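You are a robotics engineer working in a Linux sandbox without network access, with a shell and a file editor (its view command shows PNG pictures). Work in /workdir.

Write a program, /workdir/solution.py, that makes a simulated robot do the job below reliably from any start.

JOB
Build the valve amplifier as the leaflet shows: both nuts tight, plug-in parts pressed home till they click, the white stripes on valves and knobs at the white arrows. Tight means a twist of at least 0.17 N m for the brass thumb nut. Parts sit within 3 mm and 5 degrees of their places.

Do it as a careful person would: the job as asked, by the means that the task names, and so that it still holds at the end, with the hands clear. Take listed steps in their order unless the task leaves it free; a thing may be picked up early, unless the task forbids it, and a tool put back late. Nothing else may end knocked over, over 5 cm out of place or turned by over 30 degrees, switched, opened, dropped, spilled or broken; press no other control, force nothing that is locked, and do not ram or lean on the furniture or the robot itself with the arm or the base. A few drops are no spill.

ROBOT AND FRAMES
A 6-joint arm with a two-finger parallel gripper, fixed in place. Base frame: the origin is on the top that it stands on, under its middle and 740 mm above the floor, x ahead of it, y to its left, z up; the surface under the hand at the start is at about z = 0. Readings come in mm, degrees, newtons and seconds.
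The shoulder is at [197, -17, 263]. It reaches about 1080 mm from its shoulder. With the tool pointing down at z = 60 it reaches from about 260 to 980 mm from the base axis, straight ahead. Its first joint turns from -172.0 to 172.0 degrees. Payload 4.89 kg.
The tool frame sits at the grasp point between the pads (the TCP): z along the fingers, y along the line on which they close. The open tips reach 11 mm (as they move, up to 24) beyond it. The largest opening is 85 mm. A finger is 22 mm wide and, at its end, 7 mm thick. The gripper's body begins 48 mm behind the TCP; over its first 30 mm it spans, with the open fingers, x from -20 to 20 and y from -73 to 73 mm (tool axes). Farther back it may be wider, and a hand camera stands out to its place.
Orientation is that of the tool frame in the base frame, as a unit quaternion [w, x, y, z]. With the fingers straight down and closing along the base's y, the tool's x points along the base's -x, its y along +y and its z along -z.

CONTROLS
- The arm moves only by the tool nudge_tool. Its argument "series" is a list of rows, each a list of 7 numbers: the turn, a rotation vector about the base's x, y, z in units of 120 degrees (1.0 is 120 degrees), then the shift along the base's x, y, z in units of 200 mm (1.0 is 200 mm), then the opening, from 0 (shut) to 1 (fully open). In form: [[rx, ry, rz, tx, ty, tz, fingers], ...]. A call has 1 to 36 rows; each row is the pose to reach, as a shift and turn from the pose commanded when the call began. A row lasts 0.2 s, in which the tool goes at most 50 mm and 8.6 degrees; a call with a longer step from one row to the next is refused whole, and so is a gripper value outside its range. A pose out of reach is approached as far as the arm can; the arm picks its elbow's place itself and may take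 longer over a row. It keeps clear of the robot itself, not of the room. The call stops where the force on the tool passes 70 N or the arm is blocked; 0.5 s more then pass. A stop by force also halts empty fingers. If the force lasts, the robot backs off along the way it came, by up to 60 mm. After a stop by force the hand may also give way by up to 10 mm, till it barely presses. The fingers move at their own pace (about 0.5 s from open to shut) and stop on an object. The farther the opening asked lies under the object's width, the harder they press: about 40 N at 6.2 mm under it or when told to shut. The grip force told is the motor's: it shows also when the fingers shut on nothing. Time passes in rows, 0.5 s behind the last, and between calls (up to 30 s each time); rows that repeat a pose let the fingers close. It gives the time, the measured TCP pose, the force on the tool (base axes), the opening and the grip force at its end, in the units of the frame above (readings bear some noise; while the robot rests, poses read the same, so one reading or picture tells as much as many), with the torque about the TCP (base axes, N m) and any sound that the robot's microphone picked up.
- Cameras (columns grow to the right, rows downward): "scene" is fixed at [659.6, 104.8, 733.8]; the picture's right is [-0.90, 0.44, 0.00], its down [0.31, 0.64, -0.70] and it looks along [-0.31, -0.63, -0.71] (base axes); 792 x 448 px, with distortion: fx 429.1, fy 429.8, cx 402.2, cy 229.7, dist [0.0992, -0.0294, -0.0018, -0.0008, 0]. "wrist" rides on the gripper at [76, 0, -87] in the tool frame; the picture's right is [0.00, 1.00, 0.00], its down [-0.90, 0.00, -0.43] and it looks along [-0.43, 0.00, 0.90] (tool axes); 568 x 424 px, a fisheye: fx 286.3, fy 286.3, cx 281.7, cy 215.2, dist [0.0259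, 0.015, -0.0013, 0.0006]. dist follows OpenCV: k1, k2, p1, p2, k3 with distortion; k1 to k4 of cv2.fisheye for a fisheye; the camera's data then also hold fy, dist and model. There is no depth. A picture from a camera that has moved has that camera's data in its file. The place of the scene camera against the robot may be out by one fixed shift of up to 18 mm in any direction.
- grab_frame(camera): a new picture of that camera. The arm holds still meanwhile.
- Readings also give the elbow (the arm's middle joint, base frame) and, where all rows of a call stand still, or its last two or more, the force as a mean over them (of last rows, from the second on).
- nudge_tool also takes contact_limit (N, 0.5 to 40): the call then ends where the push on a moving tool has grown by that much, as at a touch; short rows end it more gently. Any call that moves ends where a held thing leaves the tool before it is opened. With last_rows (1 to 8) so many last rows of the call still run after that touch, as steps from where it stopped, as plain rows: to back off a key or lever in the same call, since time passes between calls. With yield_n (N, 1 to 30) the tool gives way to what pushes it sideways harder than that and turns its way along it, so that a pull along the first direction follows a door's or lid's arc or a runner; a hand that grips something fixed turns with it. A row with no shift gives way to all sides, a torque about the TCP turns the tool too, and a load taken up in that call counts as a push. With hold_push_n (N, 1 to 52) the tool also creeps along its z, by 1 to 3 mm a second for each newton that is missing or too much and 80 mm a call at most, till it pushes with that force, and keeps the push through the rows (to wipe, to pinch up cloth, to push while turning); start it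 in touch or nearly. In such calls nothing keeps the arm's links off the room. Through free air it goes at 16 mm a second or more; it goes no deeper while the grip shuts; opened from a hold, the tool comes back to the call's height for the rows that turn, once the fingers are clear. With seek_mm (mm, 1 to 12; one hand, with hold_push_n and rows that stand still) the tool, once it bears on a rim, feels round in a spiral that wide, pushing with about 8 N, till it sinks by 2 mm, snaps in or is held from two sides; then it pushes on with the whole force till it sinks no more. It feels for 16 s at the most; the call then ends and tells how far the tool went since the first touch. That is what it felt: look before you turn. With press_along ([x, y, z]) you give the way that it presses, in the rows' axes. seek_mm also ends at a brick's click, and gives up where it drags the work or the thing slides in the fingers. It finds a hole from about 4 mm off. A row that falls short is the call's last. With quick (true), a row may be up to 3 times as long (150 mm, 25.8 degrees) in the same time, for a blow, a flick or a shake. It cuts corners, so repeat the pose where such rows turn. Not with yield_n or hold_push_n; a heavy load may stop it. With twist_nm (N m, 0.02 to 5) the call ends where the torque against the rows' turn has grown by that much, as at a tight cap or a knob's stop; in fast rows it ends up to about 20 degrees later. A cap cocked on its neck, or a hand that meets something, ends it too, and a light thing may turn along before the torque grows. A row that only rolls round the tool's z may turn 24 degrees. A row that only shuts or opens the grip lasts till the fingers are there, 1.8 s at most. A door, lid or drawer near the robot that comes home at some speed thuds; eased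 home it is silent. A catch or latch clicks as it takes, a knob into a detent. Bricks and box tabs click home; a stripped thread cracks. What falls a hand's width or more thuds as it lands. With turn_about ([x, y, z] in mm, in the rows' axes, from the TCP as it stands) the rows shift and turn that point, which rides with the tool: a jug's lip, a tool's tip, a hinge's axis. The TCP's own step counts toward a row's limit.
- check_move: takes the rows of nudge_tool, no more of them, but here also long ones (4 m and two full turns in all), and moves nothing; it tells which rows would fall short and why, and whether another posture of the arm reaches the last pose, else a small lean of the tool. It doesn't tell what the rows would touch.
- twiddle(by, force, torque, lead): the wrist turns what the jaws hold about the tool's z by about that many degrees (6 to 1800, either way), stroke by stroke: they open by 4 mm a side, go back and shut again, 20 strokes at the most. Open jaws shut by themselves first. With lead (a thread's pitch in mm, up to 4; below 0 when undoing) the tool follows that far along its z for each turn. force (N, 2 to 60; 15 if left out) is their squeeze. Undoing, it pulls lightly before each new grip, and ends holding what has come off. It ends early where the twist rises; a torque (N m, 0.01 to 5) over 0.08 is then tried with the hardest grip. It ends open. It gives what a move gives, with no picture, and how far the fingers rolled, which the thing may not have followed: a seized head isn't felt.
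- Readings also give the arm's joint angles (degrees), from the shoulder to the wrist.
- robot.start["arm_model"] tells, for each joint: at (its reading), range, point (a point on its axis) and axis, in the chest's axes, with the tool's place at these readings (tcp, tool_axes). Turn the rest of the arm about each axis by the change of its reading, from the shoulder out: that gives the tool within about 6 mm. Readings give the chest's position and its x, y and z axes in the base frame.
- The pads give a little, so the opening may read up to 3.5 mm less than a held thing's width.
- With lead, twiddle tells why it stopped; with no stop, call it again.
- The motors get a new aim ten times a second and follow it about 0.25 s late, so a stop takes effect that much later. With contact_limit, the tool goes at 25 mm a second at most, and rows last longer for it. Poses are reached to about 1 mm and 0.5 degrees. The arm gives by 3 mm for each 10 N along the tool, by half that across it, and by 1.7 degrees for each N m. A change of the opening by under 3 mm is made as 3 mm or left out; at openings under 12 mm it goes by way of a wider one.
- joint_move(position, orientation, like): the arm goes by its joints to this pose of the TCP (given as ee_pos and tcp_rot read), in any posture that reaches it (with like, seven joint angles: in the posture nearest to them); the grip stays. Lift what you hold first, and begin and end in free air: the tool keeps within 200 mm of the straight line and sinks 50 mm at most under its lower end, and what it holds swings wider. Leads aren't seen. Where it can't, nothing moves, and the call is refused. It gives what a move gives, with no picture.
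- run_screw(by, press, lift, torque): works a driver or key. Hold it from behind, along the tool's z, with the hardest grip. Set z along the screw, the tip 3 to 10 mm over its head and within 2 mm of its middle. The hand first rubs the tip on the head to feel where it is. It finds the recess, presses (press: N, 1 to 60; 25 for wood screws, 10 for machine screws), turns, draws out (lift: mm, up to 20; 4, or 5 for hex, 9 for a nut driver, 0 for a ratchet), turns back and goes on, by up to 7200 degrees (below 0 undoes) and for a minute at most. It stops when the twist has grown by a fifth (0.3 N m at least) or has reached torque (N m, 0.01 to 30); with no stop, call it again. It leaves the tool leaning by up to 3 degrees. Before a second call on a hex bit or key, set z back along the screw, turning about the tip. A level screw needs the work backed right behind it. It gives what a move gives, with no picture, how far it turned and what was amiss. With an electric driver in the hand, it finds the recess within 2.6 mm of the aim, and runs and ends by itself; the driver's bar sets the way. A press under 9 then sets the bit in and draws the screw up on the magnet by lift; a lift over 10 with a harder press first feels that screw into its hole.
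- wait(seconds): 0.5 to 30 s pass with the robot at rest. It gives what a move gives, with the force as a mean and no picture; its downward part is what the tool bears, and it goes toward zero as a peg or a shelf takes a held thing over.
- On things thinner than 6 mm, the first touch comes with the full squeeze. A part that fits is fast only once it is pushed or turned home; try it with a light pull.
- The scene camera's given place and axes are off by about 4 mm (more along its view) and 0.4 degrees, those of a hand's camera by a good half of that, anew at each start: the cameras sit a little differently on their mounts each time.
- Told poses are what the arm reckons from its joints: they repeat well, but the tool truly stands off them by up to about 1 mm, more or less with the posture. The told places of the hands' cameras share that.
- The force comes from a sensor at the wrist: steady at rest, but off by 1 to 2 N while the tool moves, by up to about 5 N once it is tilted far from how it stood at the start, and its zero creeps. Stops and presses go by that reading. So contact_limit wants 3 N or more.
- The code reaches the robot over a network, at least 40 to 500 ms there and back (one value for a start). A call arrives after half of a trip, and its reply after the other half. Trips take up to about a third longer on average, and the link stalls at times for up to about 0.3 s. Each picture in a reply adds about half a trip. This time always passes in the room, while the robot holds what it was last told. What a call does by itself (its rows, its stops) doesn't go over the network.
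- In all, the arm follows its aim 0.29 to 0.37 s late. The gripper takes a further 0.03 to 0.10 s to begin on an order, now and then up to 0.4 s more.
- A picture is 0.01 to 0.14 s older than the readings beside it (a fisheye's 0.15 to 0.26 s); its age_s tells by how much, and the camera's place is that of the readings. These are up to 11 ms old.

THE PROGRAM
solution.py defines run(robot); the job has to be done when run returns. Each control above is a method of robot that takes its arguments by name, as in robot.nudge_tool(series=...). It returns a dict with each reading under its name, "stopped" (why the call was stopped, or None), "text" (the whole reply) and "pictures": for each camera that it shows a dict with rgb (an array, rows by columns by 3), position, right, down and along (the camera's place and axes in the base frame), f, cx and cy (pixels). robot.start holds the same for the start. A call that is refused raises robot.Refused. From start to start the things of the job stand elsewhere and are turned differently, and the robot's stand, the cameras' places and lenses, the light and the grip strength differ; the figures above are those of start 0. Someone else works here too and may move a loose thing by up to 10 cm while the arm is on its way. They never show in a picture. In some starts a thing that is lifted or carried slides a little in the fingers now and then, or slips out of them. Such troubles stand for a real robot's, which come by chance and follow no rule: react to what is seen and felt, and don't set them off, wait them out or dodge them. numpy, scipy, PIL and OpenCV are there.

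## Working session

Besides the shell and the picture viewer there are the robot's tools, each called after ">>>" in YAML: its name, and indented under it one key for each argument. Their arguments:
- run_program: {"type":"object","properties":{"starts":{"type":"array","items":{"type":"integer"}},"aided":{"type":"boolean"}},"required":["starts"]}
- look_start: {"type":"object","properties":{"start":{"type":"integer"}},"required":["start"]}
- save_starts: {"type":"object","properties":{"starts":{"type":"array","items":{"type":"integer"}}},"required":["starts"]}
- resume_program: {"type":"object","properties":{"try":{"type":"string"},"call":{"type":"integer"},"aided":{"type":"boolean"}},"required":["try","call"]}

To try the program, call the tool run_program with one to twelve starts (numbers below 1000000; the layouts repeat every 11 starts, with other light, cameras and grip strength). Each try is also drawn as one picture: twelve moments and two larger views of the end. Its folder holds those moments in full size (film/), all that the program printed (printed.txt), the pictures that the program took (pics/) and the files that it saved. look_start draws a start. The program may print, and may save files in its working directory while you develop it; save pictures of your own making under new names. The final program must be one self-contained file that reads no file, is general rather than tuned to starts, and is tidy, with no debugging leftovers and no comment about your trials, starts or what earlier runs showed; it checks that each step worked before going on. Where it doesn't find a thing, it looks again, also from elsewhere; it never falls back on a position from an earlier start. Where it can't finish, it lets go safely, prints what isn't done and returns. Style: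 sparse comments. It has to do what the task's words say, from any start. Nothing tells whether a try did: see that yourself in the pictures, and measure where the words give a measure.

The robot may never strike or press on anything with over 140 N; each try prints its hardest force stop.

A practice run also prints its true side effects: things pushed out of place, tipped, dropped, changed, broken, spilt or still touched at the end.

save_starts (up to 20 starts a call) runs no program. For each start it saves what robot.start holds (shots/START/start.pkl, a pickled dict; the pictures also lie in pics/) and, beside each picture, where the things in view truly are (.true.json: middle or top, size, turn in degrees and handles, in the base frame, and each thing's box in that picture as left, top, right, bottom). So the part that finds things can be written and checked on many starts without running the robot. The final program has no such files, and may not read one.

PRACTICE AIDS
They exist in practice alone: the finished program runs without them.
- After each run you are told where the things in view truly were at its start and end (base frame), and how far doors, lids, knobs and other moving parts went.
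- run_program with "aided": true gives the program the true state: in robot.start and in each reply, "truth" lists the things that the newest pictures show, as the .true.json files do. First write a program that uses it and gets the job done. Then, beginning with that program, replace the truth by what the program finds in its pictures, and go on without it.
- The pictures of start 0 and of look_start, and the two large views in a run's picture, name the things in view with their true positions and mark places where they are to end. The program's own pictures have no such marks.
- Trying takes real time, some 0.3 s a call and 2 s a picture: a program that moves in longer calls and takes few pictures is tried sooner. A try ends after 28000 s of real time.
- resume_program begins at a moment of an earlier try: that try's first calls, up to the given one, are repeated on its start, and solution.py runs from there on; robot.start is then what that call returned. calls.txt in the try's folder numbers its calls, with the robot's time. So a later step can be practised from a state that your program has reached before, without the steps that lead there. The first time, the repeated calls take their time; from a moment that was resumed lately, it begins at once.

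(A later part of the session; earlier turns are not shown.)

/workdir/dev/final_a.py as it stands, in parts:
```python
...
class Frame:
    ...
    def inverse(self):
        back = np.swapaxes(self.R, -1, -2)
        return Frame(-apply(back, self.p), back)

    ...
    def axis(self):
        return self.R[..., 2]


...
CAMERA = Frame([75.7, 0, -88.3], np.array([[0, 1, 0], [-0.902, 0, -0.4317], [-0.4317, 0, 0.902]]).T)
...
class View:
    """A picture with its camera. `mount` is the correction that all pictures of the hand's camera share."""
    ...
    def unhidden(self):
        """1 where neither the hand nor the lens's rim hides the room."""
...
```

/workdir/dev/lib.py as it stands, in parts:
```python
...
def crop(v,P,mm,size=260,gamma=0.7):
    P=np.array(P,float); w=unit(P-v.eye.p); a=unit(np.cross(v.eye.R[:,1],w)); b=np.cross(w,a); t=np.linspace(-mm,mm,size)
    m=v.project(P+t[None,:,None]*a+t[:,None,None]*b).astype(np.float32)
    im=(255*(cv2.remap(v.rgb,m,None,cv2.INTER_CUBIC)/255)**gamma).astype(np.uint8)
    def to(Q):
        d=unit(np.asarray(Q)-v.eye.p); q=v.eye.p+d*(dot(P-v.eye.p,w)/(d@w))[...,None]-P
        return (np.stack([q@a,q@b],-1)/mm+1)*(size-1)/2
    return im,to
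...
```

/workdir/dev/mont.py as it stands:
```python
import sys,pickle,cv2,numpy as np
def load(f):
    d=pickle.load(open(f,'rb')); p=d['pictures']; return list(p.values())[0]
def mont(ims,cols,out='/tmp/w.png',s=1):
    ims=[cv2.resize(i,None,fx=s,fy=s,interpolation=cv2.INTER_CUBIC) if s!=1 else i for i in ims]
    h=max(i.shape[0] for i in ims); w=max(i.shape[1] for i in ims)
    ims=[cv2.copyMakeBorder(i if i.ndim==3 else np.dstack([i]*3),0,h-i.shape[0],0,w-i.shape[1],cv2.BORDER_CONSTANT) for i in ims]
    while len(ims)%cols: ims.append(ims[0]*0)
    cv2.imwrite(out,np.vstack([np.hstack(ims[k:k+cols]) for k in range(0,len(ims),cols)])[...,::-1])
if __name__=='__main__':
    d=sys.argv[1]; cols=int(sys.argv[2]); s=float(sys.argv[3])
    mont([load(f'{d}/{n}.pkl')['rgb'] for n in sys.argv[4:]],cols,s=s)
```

>>> run_program:
  starts: [100,101,102,103,104,105,106,107,108,109,110]

```text
start 100: the program ran to its end; ended at 1412 s after 621 calls; force stops 0; side effects: none; picture: runs/025_start100/film.png
truly, at the start (base frame, mm): amplifier chassis middle [284.0, -550.0, 52.0], turned 90.0 degrees; ring transformer middle [561.0, -703.0, 14.0], turned 51.0 degrees; clamp plate middle [505.0, -572.0, 6.0], turned 48.0 degrees; ring transformer middle [307.0, -912.0, 14.0], turned 147.0 degrees; clamp plate middle [224.0, -905.0, 6.0], turned 90.0 degrees; red damper ring middle [437.0, -263.0, 6.0], turned 149.0 degrees; red damper ring middle [364.0, -156.0, 6.0], turned -92.0 degrees; brass thumb nut middle [412.0, -629.0, 7.0], turned -6.0 degrees; brass thumb nut middle [371.0, -840.0, 7.0], turned 49.0 degrees; power valve middle [130.0, -257.0, 46.0], turned -15.0 degrees; driver valve middle [306.0, -327.0, 42.0], turned 90.0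 degrees; blue capacitor middle [456.0, -751.0, 23.0], turned 161.0 degrees; black knob middle [542.0, -296.0, 9.0], turned -134.0 degrees; power valve middle [238.0, -256.0, 52.0], turned 90.0 degrees; driver valve middle [346.0, -253.0, 29.0], turned 29.0 degrees; blue capacitor middle [167.0, -785.0, 23.0], turned -125.0 degrees
truly, at the end (base frame, mm): amplifier chassis middle [284.0, -549.0, 52.0], turned 90.0 degrees; ring transformer middle [233.0, -445.0, 72.0], turned 21.0 degrees; clamp plate middle [231.0, -654.0, 92.0], turned 18.0 degrees; ring transformer middle [231.0, -654.0, 72.0], turned 147.0 degrees; clamp plate middle [233.0, -445.0, 92.0], turned 90.0 degrees; red damper ring middle [344.0, -510.0, 73.0], turned 179.0 degrees; red damper ring middle [344.0, -590.0, 73.0], turned -107.0 degrees; brass thumb nut middle [232.0, -444.0, 104.0], turned 80.0 degrees; brass thumb nut middle [231.0, -654.0, 104.0], turned -133.0 degrees; power valve middle [292.0, -621.0, 105.0], turned 90.0 degrees; driver valve middle [344.0, -509.0, 89.0], turned 135.0 degrees; blue capacitor middle [224.0, -592.0, 81.0], turned 146.0 degrees; black knob middle [342.0, -434.0, 70.0], turned 90.0 degrees; power valve middle [292.0, -477.0, 105.0], turned 90.0 degrees; driver valve middle [344.0, -589.0, 89.0], turned 64.0 degrees; blue capacitor middle [224.0, -506.0, 81.0], turned -124.0 degrees

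start 101: the program ran to its end; ended at 1589 s after 691 calls; force stops 0; side effects: none; picture: runs/025_start101/film.png
truly, at the start (base frame, mm): amplifier chassis middle [548.0, 317.0, 52.0], turned 176.0 degrees; ring transformer middle [938.0, 165.0, 14.0], turned 171.0 degrees; clamp plate middle [453.0, 478.0, 6.0], turned -9.0 degrees; ring transformer middle [572.0, 149.0, 14.0], turned -79.0 degrees; clamp plate middle [1051.0, 278.0, 6.0], turned -148.0 degrees; red damper ring middle [441.0, 125.0, 6.0], turned 144.0 degrees; red damper ring middle [359.0, 517.0, 6.0], turned -161.0 degrees; brass thumb nut middle [693.0, 483.0, 7.0], turned 163.0 degrees; brass thumb nut middle [834.0, 318.0, 7.0], turned 155.0 degrees; power valve middle [334.0, 268.0, 52.0], turned 178.0 degrees; driver valve middle [337.0, 395.0, 10.0], turned 179.0 degrees; blue capacitor middle [891.0, 332.0, 23.0], turned 84.0 degrees; black knob middle [137.0, 360.0, 9.0], turned -81.0 degrees; power valve middle [347.0, 116.0, 46.0], turned 78.0 degrees; driver valve middle [266.0, 338.0, 42.0], turned 178.0 degrees; blue capacitor middle [684.0, 163.0, 23.0], turned 113.0 degrees
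truly, at the end (base frame, mm): amplifier chassis middle [548.0, 317.0, 52.0], turned 176.0 degrees; ring transformer middle [649.0, 258.0, 72.0], turned 168.0 degrees; clamp plate middle [439.0, 273.0, 91.0], turned -17.0 degrees; ring transformer middle [439.0, 273.0, 72.0], turned -84.0 degrees; clamp plate middle [649.0, 257.0, 91.0], turned 146.0 degrees; red damper ring middle [592.0, 374.0, 73.0], turned -145.0 degrees; red damper ring middle [512.0, 380.0, 73.0], turned -135.0 degrees; brass thumb nut middle [649.0, 257.0, 104.0], turned -17.0 degrees; brass thumb nut middle [439.0, 273.0, 104.0], turned -6.0 degrees; power valve middle [477.0, 330.0, 105.0], turned 176.0 degrees; driver valve middle [592.0, 374.0, 89.0], turned 11.0 degrees; blue capacitor middle [587.0, 254.0, 81.0], turned 89.0 degrees; black knob middle [667.0, 366.0, 70.0], turned 178.0 degrees; power valve middle [620.0, 320.0, 105.0], turned 176.0 degrees; driver valve middle [512.0, 380.0, 89.0], turned -171.0 degrees; blue capacitor middle [501.0, 260.0, 81.0], turned 124.0 degrees

start 102: the program ran to its end; ended at 1641 s after 756 calls; force stops 0; side effects: none; picture: runs/025_start102/film.png
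truly, at the start (base frame, mm): amplifier chassis middle [302.0, -440.0, 52.0], turned -4.0 degrees; ring transformer middle [286.0, -992.0, 14.0], turned -159.0 degrees; clamp plate middle [199.0, -595.0, 6.0], turned -110.0 degrees; ring transformer middle [-23.0, -824.0, 14.0], turned -17.0 degrees; clamp plate middle [123.0, -768.0, 6.0], turned 157.0 degrees; red damper ring middle [57.0, -495.0, 6.0], turned 116.0 degrees; red damper ring middle [302.0, -217.0, 6.0], turned -170.0 degrees; brass thumb nut middle [293.0, -579.0, 7.0], turned 68.0 degrees; brass thumb nut middle [322.0, -635.0, 7.0], turned -67.0 degrees; power valve middle [1.0, -274.0, 15.0], turned -174.0 degrees; driver valve middle [243.0, -249.0, 29.0], turned -173.0 degrees; blue capacitor middle [276.0, -695.0, 23.0], turned 167.0 degrees; black knob middle [455.0, -244.0, 9.0], turned 133.0 degrees; power valve middle [126.0, -266.0, 35.0], turned 175.0 degrees; driver valve middle [205.0, -215.0, 42.0], turned 90.0 degrees; blue capacitor middle [51.0, -626.0, 23.0], turned -128.0 degrees
truly, at the end (base frame, mm): amplifier chassis middle [302.0, -439.0, 52.0], turned -4.0 degrees; ring transformer middle [201.0, -379.0, 72.0], turned 167.0 degrees; clamp plate middle [411.0, -394.0, 91.0], turned -84.0 degrees; ring transformer middle [411.0, -395.0, 72.0], turned 24.0 degrees; clamp plate middle [202.0, -379.0, 91.0], turned 153.0 degrees; red damper ring middle [337.0, -501.0, 73.0], turned 140.0 degrees; red damper ring middle [258.0, -496.0, 73.0], turned 173.0 degrees; brass thumb nut middle [411.0, -394.0, 104.0], turned -86.0 degrees; brass thumb nut middle [201.0, -379.0, 104.0], turned 95.0 degrees; power valve middle [230.0, -441.0, 105.0], turned -5.0 degrees; driver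 valve middle [338.0, -501.0, 89.0], turned -178.0 degrees; blue capacitor middle [350.0, -382.0, 81.0], turned -152.0 degrees; black knob middle [413.0, -505.0, 70.0], turned -4.0 degrees; power valve middle [373.0, -452.0, 105.0], turned -5.0 degrees; driver valve middle [258.0, -496.0, 89.0], turned 86.0 degrees; blue capacitor middle [264.0, -376.0, 81.0], turned -57.0 degrees
Trying again: the ring transformer has been moved.

start 103: the program ran to its end; ended at 644 s after 290 calls; force stops 0; side effects: none; picture: runs/025_start103/film.png
truly, at the start (base frame, mm): amplifier chassis middle [349.0, -532.0, 52.0], turned -162.0 degrees; ring transformer middle [199.0, -735.0, 14.0], turned -24.0 degrees; clamp plate middle [116.0, -826.0, 6.0], turned -93.0 degrees; ring transformer middle [42.0, -767.0, 14.0], turned -171.0 degrees; clamp plate middle [75.0, -941.0, 6.0], turned 28.0 degrees; red damper ring middle [40.0, -556.0, 6.0], turned 36.0 degrees; red damper ring middle [279.0, -355.0, 6.0], turned -102.0 degrees; brass thumb nut middle [344.0, -716.0, 7.0], turned 18.0 degrees; brass thumb nut middle [288.0, -734.0, 7.0], turned -178.0 degrees; power valve middle [60.0, -293.0, 46.0], turned 180.0 degrees; driver valve middle [205.0, -335.0, 42.0], turned 90.0 degrees; blue capacitor middle [335.0, -845.0, 23.0], turned 144.0 degrees; black knob middle [401.0, -244.0, 9.0], turned 159.0 degrees; power valve middle [137.0, -265.0, 52.0], turned 90.0 degrees; driver valve middle [205.0, -265.0, 42.0], turned 90.0 degrees; blue capacitor middle [191.0, -857.0, 23.0], turned -176.0 degrees
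truly, at the end (base frame, mm): amplifier chassis middle [349.0, -532.0, 52.0], turned -162.0 degrees; ring transformer middle [265.0, -613.0, 72.0], turned -51.0 degrees; clamp plate middle [265.0, -614.0, 91.0], turned -89.0 degrees; ring transformer middle [464.0, -550.0, 72.0], turned -168.0 degrees; clamp plate middle [465.0, -549.0, 92.0], turned 46.0 degrees; red damper ring middle [40.0, -556.0, 6.0], turned 36.0 degrees; red damper ring middle [279.0, -355.0, 6.0], turned -102.0 degrees; brass thumb nut middle [356.0, -640.0, 10.0], turned -7.0 degrees; brass thumb nut middle [265.0, -614.0, 104.0], turned 20.0 degrees; power valve middle [60.0, -293.0, 46.0], turned 180.0 degrees; driver valve middle [205.0, -335.0, 42.0], turned 90.0 degrees; blue capacitor middle [335.0, -845.0, 23.0], turned 144.0 degrees; black knob middle [401.0, -244.0, 9.0], turned 159.0 degrees; power valve middle [137.0, -265.0, 52.0], turned 90.0 degrees; driver valve middle [205.0, -265.0, 42.0], turned 90.0 degrees; blue capacitor middle [191.0, -857.0, 23.0], turned -176.0 degrees
Trying again: the thumb nut slipped out.
Trying again: no way to take the thumb nut.
Trying again: no way to take the thumb nut.
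Trying again: no way to take the thumb nut.
Trying again: no way to take the thumb nut.
Trying again: no way to take the thumb nut.
Trying again: no way to take the thumb nut.
Trying again: no way to take the thumb nut.
Trying again: no way to take the thumb nut.
Trying again: no way to take the thumb nut.
Trying again: no way to take the thumb nut.
Trying again: no way to take the thumb nut.
Trying again: no way to take the thumb nut.
Stopped: the thumb nut could not be fitted. Not fitted: thumb nut, fuse carrier, capacitor, capacitor, rectifier, power valve, power valve, driver valve, driver valve, damper ring, damper ring, knob, knob.

start 104: the program ran to its end; ended at 1687 s after 785 calls; force stops 0; side effects: none; picture: runs/025_start104/film.png
truly, at the start (base frame, mm): amplifier chassis middle [300.0, -553.0, 52.0], turned 86.0 degrees; ring transformer middle [117.0, -908.0, 14.0], turned -146.0 degrees; clamp plate middle [305.0, -787.0, 6.0], turned 7.0 degrees; ring transformer middle [227.0, -980.0, 14.0], turned -13.0 degrees; clamp plate middle [223.0, -884.0, 6.0], turned -64.0 degrees; red damper ring middle [378.0, -793.0, 6.0], turned -53.0 degrees; red damper ring middle [128.0, -291.0, 6.0], turned -8.0 degrees; brass thumb nut middle [446.0, -796.0, 7.0], turned -96.0 degrees; brass thumb nut middle [304.0, -963.0, 7.0], turned -164.0 degrees; power valve middle [237.0, -335.0, 52.0], turned 90.0 degrees; driver valve middle [305.0, -335.0, 42.0], turned 90.0 degrees; blue capacitor middle [469.0, -617.0, 23.0], turned 139.0 degrees; black knob middle [475.0, -354.0, 9.0], turned 42.0 degrees; power valve middle [237.0, -265.0, 52.0], turned 90.0 degrees; driver valve middle [358.0, -295.0, 29.0], turned 21.0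 degrees; blue capacitor middle [215.0, -818.0, 23.0], turned -106.0 degrees
truly, at the end (base frame, mm): amplifier chassis middle [300.0, -552.0, 52.0], turned 86.0 degrees; ring transformer middle [256.0, -444.0, 72.0], turned -135.0 degrees; clamp plate middle [256.0, -443.0, 92.0], turned 11.0 degrees; ring transformer middle [241.0, -654.0, 72.0], turned -13.0 degrees; clamp plate middle [241.0, -653.0, 92.0], turned -54.0 degrees; red damper ring middle [363.0, -517.0, 73.0], turned 4.0 degrees; red damper ring middle [357.0, -596.0, 73.0], turned 79.0 degrees; brass thumb nut middle [255.0, -444.0, 104.0], turned 94.0 degrees; brass thumb nut middle [240.0, -653.0, 104.0], turned -20.0 degrees; power valve middle [313.0, -481.0, 105.0], turned 86.0 degrees; driver valve middle [362.0, -517.0, 89.0], turned 131.0 degrees; blue capacitor middle [243.0, -506.0, 81.0], turned 119.0 degrees; black knob middle [366.0, -442.0, 70.0], turned 86.0 degrees; power valve middle [302.0, -625.0, 105.0], turned 85.0 degrees; driver valve middle [357.0, -597.0, 89.0], turned 61.0 degrees; blue capacitor middle [237.0, -591.0, 81.0], turned -95.0 degrees
Trying again: the ring transformer has been moved.
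Trying again: the thumb nut slipped out.

start 105: the program ran to its end; ended at 2212 s after 1110 calls; force stops 1, the hardest at 87 N; side effects: none; picture: runs/025_start105/film.png
truly, at the start (base frame, mm): amplifier chassis middle [244.0, -558.0, 52.0], turned 91.0 degrees; ring transformer middle [219.0, -786.0, 14.0], turned 160.0 degrees; clamp plate middle [98.0, -947.0, 6.0], turned -151.0 degrees; ring transformer middle [124.0, -771.0, 14.0], turned 138.0 degrees; clamp plate middle [458.0, -892.0, 6.0], turned 69.0 degrees; red damper ring middle [320.0, -118.0, 6.0], turned 139.0 degrees; red damper ring middle [200.0, -130.0, 6.0], turned 91.0 degrees; brass thumb nut middle [500.0, -712.0, 7.0], turned 38.0 degrees; brass thumb nut middle [318.0, -861.0, 7.0], turned 39.0 degrees; power valve middle [146.0, -342.0, 52.0], turned 85.0 degrees; driver valve middle [279.0, -324.0, 10.0], turned 92.0 degrees; blue capacitor middle [383.0, -606.0, 23.0], turned 24.0 degrees; black knob middle [360.0, -308.0, 9.0], turned 118.0 degrees; power valve middle [152.0, -272.0, 52.0], turned 85.0 degrees; driver valve middle [220.0, -277.0, 42.0], turned 85.0 degrees; blue capacitor middle [206.0, -925.0, 23.0], turned -153.0 degrees
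truly, at the end (base frame, mm): amplifier chassis middle [244.0, -558.0, 52.0], turned 91.0 degrees; ring transformer middle [194.0, -664.0, 72.0], turned 161.0 degrees; clamp plate middle [190.0, -453.0, 92.0], turned -150.0 degrees; ring transformer middle [190.0, -453.0, 72.0], turned 139.0 degrees; clamp plate middle [194.0, -664.0, 92.0], turned 17.0 degrees; red damper ring middle [305.0, -596.0, 73.0], turned 167.0 degrees; red damper ring middle [303.0, -516.0, 73.0], turned 125.0 degrees; brass thumb nut middle [194.0, -663.0, 104.0], turned -141.0 degrees; brass thumb nut middle [190.0, -453.0, 104.0], turned -139.0 degrees; power valve middle [250.0, -485.0, 105.0], turned 91.0 degrees; driver valve middle [304.0, -596.0, 89.0], turned 11.0 degrees; blue capacitor middle [184.0, -602.0, 81.0], turned -5.0 degrees; black knob middle [300.0, -441.0, 70.0], turned 90.0 degrees; power valve middle [253.0, -629.0, 105.0], turned 92.0 degrees; driver valve middle [303.0, -516.0, 89.0], turned 129.0 degrees; blue capacitor middle [183.0, -516.0, 81.0], turned -152.0 degrees
Trying again: the clamp plate slipped out.
Trying again: the clamp plate slipped out.
Trying again: no way to take the capacitor.
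Trying again: no way to take the capacitor.
Trying again: the fingers met something.
Trying again: the fingers met something.
Trying again: the fingers met something.
Trying again: the fingers met something.
Trying again: the fingers met something.
Trying again: the capacitor has been moved.
Trying again: the arm fell short (stopped in row 6: the force on the tool passed its limit at 87 N (the readings are from after the stop); the commanded pose is now the measured one).
Trying again: no capacitor in sight.

start 106: the program ran to its end; ended at 1805 s after 781 calls; force stops 0; side effects: none; picture: runs/025_start106/film.png
truly, at the start (base frame, mm): amplifier chassis middle [627.0, 142.0, 52.0], turned 124.0 degrees; ring transformer middle [331.0, 151.0, 14.0], turned -92.0 degrees; clamp plate middle [341.0, -25.0, 6.0], turned -138.0 degrees; ring transformer middle [470.0, -106.0, 14.0], turned -99.0 degrees; clamp plate middle [381.0, -197.0, 6.0], turned -131.0 degrees; red damper ring middle [492.0, 331.0, 6.0], turned -169.0 degrees; red damper ring middle [979.0, 216.0, 6.0], turned 19.0 degrees; brass thumb nut middle [472.0, -10.0, 7.0], turned -21.0 degrees; brass thumb nut middle [380.0, 40.0, 7.0], turned -83.0 degrees; power valve middle [637.0, 374.0, 52.0], turned 45.0 degrees; driver valve middle [685.0, 326.0, 42.0], turned 45.0 degrees; blue capacitor middle [384.0, -89.0, 23.0], turned 48.0 degrees; black knob middle [871.0, 280.0, 9.0], turned 45.0 degrees; power valve middle [687.0, 423.0, 52.0], turned 45.0 degrees; driver valve middle [736.0, 319.0, 29.0], turned 35.0 degrees; blue capacitor middle [478.0, 52.0, 23.0], turned -143.0 degrees
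truly, at the end (base frame, mm): amplifier chassis middle [625.0, 142.0, 52.0], turned 124.0 degrees; ring transformer middle [523.0, 199.0, 72.0], turned -118.0 degrees; clamp plate middle [523.0, 200.0, 92.0], turned -88.0 degrees; ring transformer middle [641.0, 25.0, 72.0], turned -64.0 degrees; clamp plate middle [642.0, 26.0, 92.0], turned -100.0 degrees; red damper ring middle [652.0, 209.0, 73.0], turned -180.0 degrees; red damper ring middle [698.0, 142.0, 73.0], turned 40.0 degrees; brass thumb nut middle [523.0, 200.0, 104.0], turned -166.0 degrees; brass thumb nut middle [641.0, 26.0, 104.0], turned 86.0 degrees; power valve middle [591.0, 206.0, 105.0], turned 124.0 degrees; driver valve middle [652.0, 209.0, 89.0], turned 34.0 degrees; blue capacitor middle [600.0, 73.0, 81.0], turned 82.0 degrees; black knob middle [609.0, 270.0, 70.0], turned 124.0 degrees; power valve middle [672.0, 87.0, 105.0], turned 124.0 degrees; driver valve middle [697.0, 143.0, 89.0], turned 38.0 degrees; blue capacitor middle [552.0, 144.0, 81.0], turned -154.0 degrees
Trying again: the arm fell short (stopped in row 5: the arm was blocked (upper arm on something outside); the commanded pose is now the measured one).
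Trying again: the arm fell short (stopped in row 5: the arm was blocked (upper arm on something outside); the commanded pose is now the measured one).

start 107: the program ran to its end; ended at 703 s after 300 calls; force stops 0; side effects: none; picture: runs/025_start107/film.png
truly, at the start (base frame, mm): amplifier chassis middle [411.0, -522.0, 52.0], turned 176.0 degrees; ring transformer middle [174.0, -725.0, 14.0], turned -34.0 degrees; clamp plate middle [155.0, -534.0, 6.0], turned 180.0 degrees; ring transformer middle [510.0, -752.0, 14.0], turned -177.0 degrees; clamp plate middle [306.0, -734.0, 6.0], turned 143.0 degrees; red damper ring middle [502.0, -257.0, 6.0], turned 80.0 degrees; red damper ring middle [372.0, -353.0, 6.0], turned -48.0 degrees; brass thumb nut middle [342.0, -667.0, 7.0], turned 52.0 degrees; brass thumb nut middle [422.0, -718.0, 7.0], turned 176.0 degrees; power valve middle [71.0, -258.0, 15.0], turned 95.0 degrees; driver valve middle [340.0, -377.0, 29.0], turned -152.0 degrees; blue capacitor middle [199.0, -972.0, 23.0], turned -159.0 degrees; black knob middle [410.0, -246.0, 9.0], turned 114.0 degrees; power valve middle [181.0, -202.0, 52.0], turned 85.0 degrees; driver valve middle [249.0, -208.0, 42.0], turned 85.0 degrees; blue capacitor middle [312.0, -863.0, 23.0], turned 158.0 degrees
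truly, at the end (base frame, mm): amplifier chassis middle [411.0, -522.0, 52.0], turned 176.0 degrees; ring transformer middle [513.0, -581.0, 72.0], turned 8.0 degrees; clamp plate middle [513.0, -581.0, 92.0], turned -154.0 degrees; ring transformer middle [304.0, -565.0, 72.0], turned -166.0 degrees; clamp plate middle [303.0, -566.0, 92.0], turned 147.0 degrees; red damper ring middle [502.0, -257.0, 6.0], turned 80.0 degrees; red damper ring middle [372.0, -353.0, 6.0], turned -48.0 degrees; brass thumb nut middle [303.0, -566.0, 104.0], turned -112.0 degrees; brass thumb nut middle [467.0, -637.0, 12.0], turned -87.0 degrees; power valve middle [71.0, -258.0, 15.0], turned 95.0 degrees; driver valve middle [340.0, -377.0, 29.0], turned -152.0 degrees; blue capacitor middle [199.0, -972.0, 23.0], turned -159.0 degrees; black knob middle [410.0, -246.0, 9.0], turned 114.0 degrees; power valve middle [181.0, -202.0, 52.0], turned 85.0 degrees; driver valve middle [249.0, -208.0, 42.0], turned 85.0 degrees; blue capacitor middle [312.0, -863.0, 23.0], turned 158.0 degrees
Trying again: the thumb nut slipped out.
Trying again: no way to take the thumb nut.
Trying again: no way to take the thumb nut.
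Trying again: the thumb nut has been moved.
Trying again: no way to take the thumb nut.
Trying again: no way to take the thumb nut.
Trying again: no way to take the thumb nut.
Trying again: no way to take the thumb nut.
Trying again: no way to take the thumb nut.
Trying again: no way to take the thumb nut.
Trying again: the thumb nut has been moved.
Trying again: no way to take the thumb nut.
Trying again: no way to take the thumb nut.
Stopped: the thumb nut could not be fitted. Not fitted: thumb nut, fuse carrier, capacitor, capacitor, rectifier, power valve, power valve, driver valve, driver valve, damper ring, damper ring, knob, knob.

start 108: the program ran to its end; ended at 1558 s after 725 calls; force stops 0; side effects: none; picture: runs/025_start108/film.png
truly, at the start (base frame, mm): amplifier chassis middle [425.0, -501.0, 52.0], turned 5.0 degrees; ring transformer middle [295.0, -905.0, 14.0], turned -171.0 degrees; clamp plate middle [369.0, -707.0, 6.0], turned -14.0 degrees; ring transformer middle [222.0, -710.0, 14.0], turned -150.0 degrees; clamp plate middle [211.0, -613.0, 6.0], turned 129.0 degrees; red damper ring middle [417.0, -166.0, 6.0], turned -135.0 degrees; red damper ring middle [434.0, -331.0, 6.0], turned 21.0 degrees; brass thumb nut middle [341.0, -821.0, 7.0], turned 132.0 degrees; brass thumb nut middle [506.0, -803.0, 7.0], turned -125.0 degrees; power valve middle [164.0, -389.0, 46.0], turned 22.0 degrees; driver valve middle [367.0, -330.0, 29.0], turned -112.0 degrees; blue capacitor middle [307.0, -668.0, 23.0], turned -66.0 degrees; black knob middle [489.0, -300.0, 9.0], turned 47.0 degrees; power valve middle [265.0, -270.0, 52.0], turned 88.0 degrees; driver valve middle [393.0, -250.0, 10.0], turned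 -93.0 degrees; blue capacitor middle [425.0, -816.0, 23.0], turned -167.0 degrees
truly, at the end (base frame, mm): amplifier chassis middle [424.0, -499.0, 52.0], turned 5.0 degrees; ring transformer middle [316.0, -457.0, 72.0], turned -151.0 degrees; clamp plate middle [315.0, -456.0, 92.0], turned -16.0 degrees; ring transformer middle [525.0, -439.0, 72.0], turned -115.0 degrees; clamp plate middle [525.0, -439.0, 92.0], turned 168.0 degrees; red damper ring middle [390.0, -562.0, 73.0], turned -160.0 degrees; red damper ring middle [469.0, -556.0, 73.0], turned 11.0 degrees; brass thumb nut middle [525.0, -438.0, 104.0], turned 2.0 degrees; brass thumb nut middle [315.0, -456.0, 104.0], turned 73.0 degrees; power valve middle [353.0, -513.0, 105.0], turned 4.0 degrees; driver valve middle [469.0, -555.0, 89.0], turned -122.0 degrees; blue capacitor middle [462.0, -436.0, 81.0], turned -31.0 degrees; black knob middle [544.0, -547.0, 70.0], turned 5.0 degrees; power valve middle [497.0, -501.0, 105.0], turned 5.0 degrees; driver valve middle [390.0, -562.0, 89.0], turned -147.0 degrees; blue capacitor middle [377.0, -443.0, 81.0], turned -117.0 degrees
Trying again: the clamp plate slipped out.

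start 109: the program ran to its end; ended at 1505 s after 684 calls; force stops 0; side effects: none; picture: runs/025_start109/film.png
truly, at the start (base frame, mm): amplifier chassis middle [284.0, -520.0, 52.0], turned -176.0 degrees; ring transformer middle [393.0, -699.0, 14.0], turned -1.0 degrees; clamp plate middle [231.0, -861.0, 6.0], turned 122.0 degrees; ring transformer middle [183.0, -694.0, 14.0], turned 106.0 degrees; clamp plate middle [210.0, -970.0, 6.0], turned 13.0 degrees; red damper ring middle [430.0, -214.0, 6.0], turned 178.0 degrees; red damper ring middle [381.0, -293.0, 6.0], turned -107.0 degrees; brass thumb nut middle [517.0, -680.0, 7.0], turned -73.0 degrees; brass thumb nut middle [426.0, -901.0, 7.0], turned 34.0 degrees; power valve middle [215.0, -395.0, 37.0], turned 42.0 degrees; driver valve middle [304.0, -334.0, 42.0], turned 90.0 degrees; blue capacitor middle [269.0, -697.0, 23.0], turned 134.0 degrees; black knob middle [453.0, -356.0, 9.0], turned 109.0 degrees; power valve middle [101.0, -359.0, 46.0], turned -77.0 degrees; driver valve middle [303.0, -264.0, 42.0], turned 90.0 degrees; blue capacitor middle [491.0, -744.0, 23.0], turned -80.0 degrees
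truly, at the end (base frame, mm): amplifier chassis middle [284.0, -519.0, 52.0], turned -176.0 degrees; ring transformer middle [183.0, -578.0, 72.0], turned 16.0 degrees; clamp plate middle [183.0, -578.0, 92.0], turned 127.0 degrees; ring transformer middle [392.0, -565.0, 72.0], turned 154.0 degrees; clamp plate middle [392.0, -564.0, 92.0], turned 30.0 degrees; red damper ring middle [319.0, -457.0, 73.0], turned 151.0 degrees; red damper ring middle [240.0, -463.0, 73.0], turned -133.0 degrees; brass thumb nut middle [183.0, -579.0, 104.0], turned 88.0 degrees; brass thumb nut middle [392.0, -564.0, 104.0], turned -132.0 degrees; power valve middle [355.0, -507.0, 105.0], turned -176.0 degrees; driver valve middle [240.0, -462.0, 89.0], turned 79.0 degrees; blue capacitor middle [245.0, -582.0, 81.0], turned -177.0 degrees; black knob middle [165.0, -469.0, 70.0], turned -177.0 degrees; power valve middle [211.0, -516.0, 105.0], turned -176.0 degrees; driver valve middle [320.0, -457.0, 89.0], turned 93.0 degrees; blue capacitor middle [331.0, -576.0, 81.0], turned -31.0 degrees
Trying again: the ring transformer has been moved.

start 110: the program ran to its end; ended at 1445 s after 594 calls; force stops 0; side effects: none; picture: runs/025_start110/film.png
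truly, at the start (base frame, mm): amplifier chassis middle [371.0, -625.0, 52.0], turned -177.0 degrees; ring transformer middle [190.0, -965.0, 14.0], turned -25.0 degrees; clamp plate middle [140.0, -522.0, 6.0], turned -172.0 degrees; ring transformer middle [89.0, -858.0, 14.0], turned -10.0 degrees; clamp plate middle [112.0, -644.0, 6.0], turned -136.0 degrees; red damper ring middle [493.0, -166.0, 6.0], turned -84.0 degrees; red damper ring middle [221.0, -481.0, 6.0], turned 99.0 degrees; brass thumb nut middle [429.0, -784.0, 7.0], turned -50.0 degrees; brass thumb nut middle [238.0, -785.0, 7.0], turned -158.0 degrees; power valve middle [297.0, -472.0, 46.0], turned 20.0 degrees; driver valve middle [255.0, -374.0, 29.0], turned 103.0 degrees; blue capacitor middle [367.0, -868.0, 23.0], turned -78.0 degrees; black knob middle [351.0, -237.0, 9.0], turned 80.0 degrees; power valve middle [209.0, -422.0, 46.0], turned -73.0 degrees; driver valve middle [255.0, -265.0, 42.0], turned 90.0 degrees; blue capacitor middle [219.0, -876.0, 23.0], turned -107.0 degrees
truly, at the end (base frame, mm): amplifier chassis middle [371.0, -625.0, 52.0], turned -177.0 degrees; ring transformer middle [478.0, -670.0, 72.0], turned 22.0 degrees; clamp plate middle [479.0, -671.0, 92.0], turned -155.0 degrees; ring transformer middle [270.0, -682.0, 72.0], turned 23.0 degrees; clamp plate middle [269.0, -683.0, 92.0], turned -133.0 degrees; red damper ring middle [408.0, -563.0, 73.0], turned -110.0 degrees; red damper ring middle [328.0, -567.0, 73.0], turned 117.0 degrees; brass thumb nut middle [269.0, -683.0, 104.0], turned 133.0 degrees; brass thumb nut middle [479.0, -671.0, 104.0], turned 51.0 degrees; power valve middle [299.0, -621.0, 105.0], turned -177.0 degrees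; driver valve middle [328.0, -567.0, 89.0], turned 106.0 degrees; blue capacitor middle [332.0, -687.0, 81.0], turned -45.0 degrees; black knob middle [253.0, -573.0, 70.0], turned -179.0 degrees; power valve middle [443.0, -613.0, 105.0], turned -177.0 degrees; driver valve middle [408.0, -563.0, 89.0], turned 93.0 degrees; blue capacitor middle [418.0, -683.0, 81.0], turned -44.0 degrees
```

```bash
cd /workdir && pkill -f "free -m"; sort -k4 -n /tmp/mem.log | tail -1; ls runs/025_start103; grep -n "left the tool" -B6 -A14 runs/025_start103/calls.txt | cut -c1-220; head -5 runs/025_start103/calls.txt; ls runs/025_start103/pics | tail -70 | grep png | tr '\n' ' '
```

```text
10:46:38 Mem:            3984        2461        1280          13         476        1523
calls.txt
film
film.png
pics
printed.txt
solution.py
1 1.1 s nudge_tool
2 1.2 s grab_frame
3 4.0 s nudge_tool
4 4.1 s grab_frame
5 6.8 s nudge_tool
242_wrist.png 244_wrist.png 246_wrist.png 248_wrist.png 251_wrist.png 254_wrist.png 257_wrist.png 259_wrist.png 261_wrist.png 263_wrist.png 266_wrist.png 268_wrist.png 272_wrist.png 274_wrist.png 276_wrist.png 278_wrist.png 281_wrist.png 283_wrist.png 286_wrist.png 289_wrist.png 291_wrist.png 293_wrist.png 296_wrist.png 298_wrist.png 301_wrist.png 303_wrist.png 305_wrist.png 308_wrist.png 311_wrist.png 313_wrist.png 316_wrist.png 318_wrist.png 320_wrist.png 322_wrist.png 326_wrist.png 
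```

View /workdir/runs/025_start103/film.png

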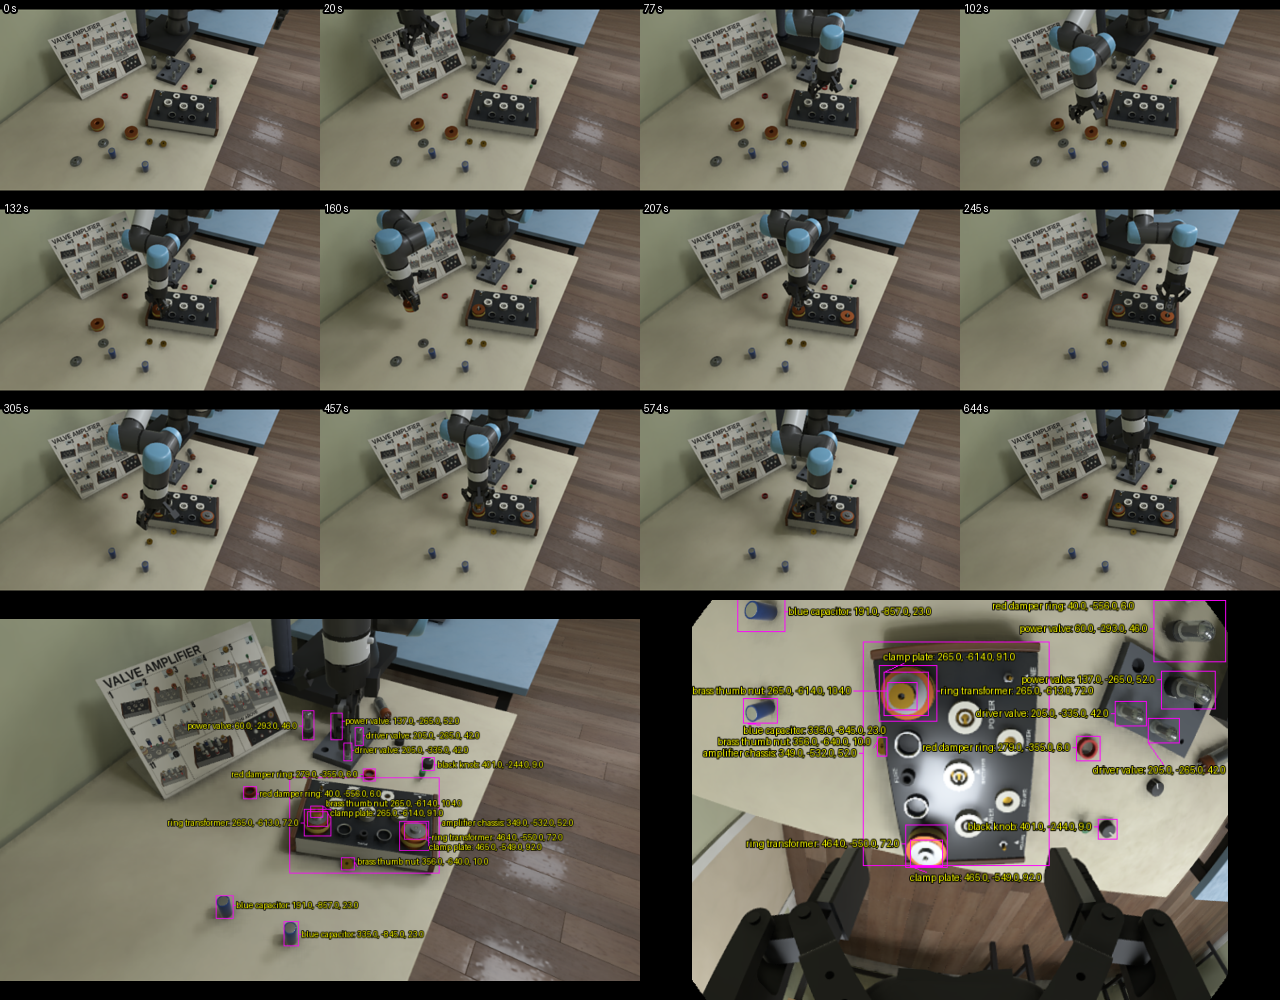

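```bash
cd /workdir && cat >> dev/lib.py <<'E'
def picviews(run):
    """call number -> View for a run of the final build"""
    calls=[int(l.split()[0]) for l in open(f'/workdir/runs/{run}/calls.txt') if 'grab_frame' in l]
    fs=sorted(glob.glob(f'/workdir/runs/{run}/pics/*_wrist.png'),key=lambda f:int(os.path.basename(f).split('_')[0]))[1:]
    return dict(zip(calls,fs))
def fileview(f):
    j=json.load(open(f[:-4]+'.json')); j['rgb']=cv2.imread(f)[...,::-1].copy(); v=View(j)
    v.tool=v.told@CAMERA.inverse(); v.free=v.unhidden(); return v
def label(im,t):
    im=np.ascontiguousarray(im); cv2.putText(im,str(t),(4,16),0,0.5,(0,255,255),1,cv2.LINE_AA); return im
E
cat > /tmp/s2.py <<'E'
exec(open('/workdir/dev/lib.py').read())
ims=[]
for run,P,n in (('025_start103',(356,-640,10),12),('025_start107',(467,-637,12),12)):
    D=picviews(run); cs=sorted(D); print(run,cs[-60:])
    k=0
    for c in cs[-40::3]:
        v=fileview(D[c]); print(c,v.tool.p.round(),v.tool.axis.round(2))
        if k<n: ims.append(label(crop(v,P,45,240)[0],c)); k+=1
mont(ims,6)
E
python3 /tmp/s2.py; grep -v "nudge\|grab" runs/025_start103/calls.txt | tail; grep -v "nudge\|grab" runs/025_start107/calls.txt | tail
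```

```text
025_start103 [78, 86, 88, 97, 99, 103, 113, 115, 124, 126, 130, 140, 142, 151, 153, 157, 170, 172, 175, 177, 179, 183, 193, 195, 207, 210, 212, 214, 216, 219, 221, 224, 226, 228, 230, 233, 235, 238, 240, 242, 244, 247, 249, 252, 254, 256, 258, 261, 263, 266, 268, 270, 272, 275, 277, 280, 282, 284, 286, 289]
179 [ 254. -674.  174.] [ 0.14 -0.24 -0.96]
195 [ 266. -614.  143.] [ 0. -0. -1.]
212 [ 361. -649.  136.] [-0.03  0.06 -1.  ]
219 [ 348. -643.  136.] [ 0.07  0.02 -1.  ]
226 [ 361. -649.  136.] [-0.03  0.06 -1.  ]
233 [ 347. -643.  136.] [ 0.07  0.02 -1.  ]
240 [ 361. -649.  136.] [-0.03  0.06 -1.  ]
247 [ 347. -643.  136.] [ 0.07  0.02 -1.  ]
254 [ 361. -649.  135.] [-0.04  0.06 -1.  ]
261 [ 347. -644.  136.] [ 0.07  0.02 -1.  ]
268 [ 360. -648.  135.] [-0.04  0.06 -1.  ]
275 [ 346. -643.  135.] [ 0.07  0.02 -1.  ]
282 [ 361. -649.  136.] [-0.03  0.07 -1.  ]
289 [ 347. -643.  135.] [ 0.07  0.01 -1.  ]
025_start107 [104, 114, 116, 125, 127, 131, 141, 143, 152, 154, 158, 169, 171, 174, 176, 178, 182, 192, 194, 206, 208, 210, 213, 215, 217, 219, 221, 223, 225, 229, 234, 236, 238, 241, 243, 245, 247, 249, 251, 253, 255, 257, 259, 261, 263, 265, 267, 269, 271, 273, 275, 277, 281, 286, 288, 290, 293, 295, 297, 299]
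208 [ 477. -637.  139.] [-0.07  0.01 -1.  ]
215 [ 463. -645.  140.] [ 0.04  0.06 -1.  ]
221 [ 478. -635.  138.] [-0.06 -0.02 -1.  ]
229 [ 452. -640.   55.] [ 0.38  0.01 -0.92]
238 [ 475. -643.  137.] [-0.05  0.05 -1.  ]
245 [ 460. -632.  138.] [ 0.07 -0.03 -1.  ]
251 [ 459. -635.  139.] [ 0.06 -0.01 -1.  ]
257 [ 460. -632.  139.] [ 0.05 -0.03 -1.  ]
263 [ 459. -634.  139.] [ 0.06 -0.01 -1.  ]
269 [ 460. -632.  139.] [ 0.06 -0.03 -1.  ]
275 [ 459. -635.  139.] [ 0.07 -0.01 -1.  ]
286 [ 460. -632.  139.] [ 0.06 -0.03 -1.  ]
293 [ 397. -708.  161.] [ 0.34  0.33 -0.88]
299 [ 477. -635.  139.] [-0.07 -0.01 -1.  ]
48 103.5 s check_move
75 144.8 s check_move
100 186.8 s check_move
127 224.7 s check_move
154 265.3 s check_move
180 310.7 s check_move
200 396.7 s twiddle
201 457.4 s twiddle
202 477.1 s twiddle
74 151.3 s check_move
101 196.1 s check_move
128 236.7 s check_move
155 278.8 s check_move
179 322.6 s check_move
199 410.2 s twiddle
200 471.0 s twiddle
201 491.4 s twiddle
226 543.0 s check_move
278 653.0 s check_move
```

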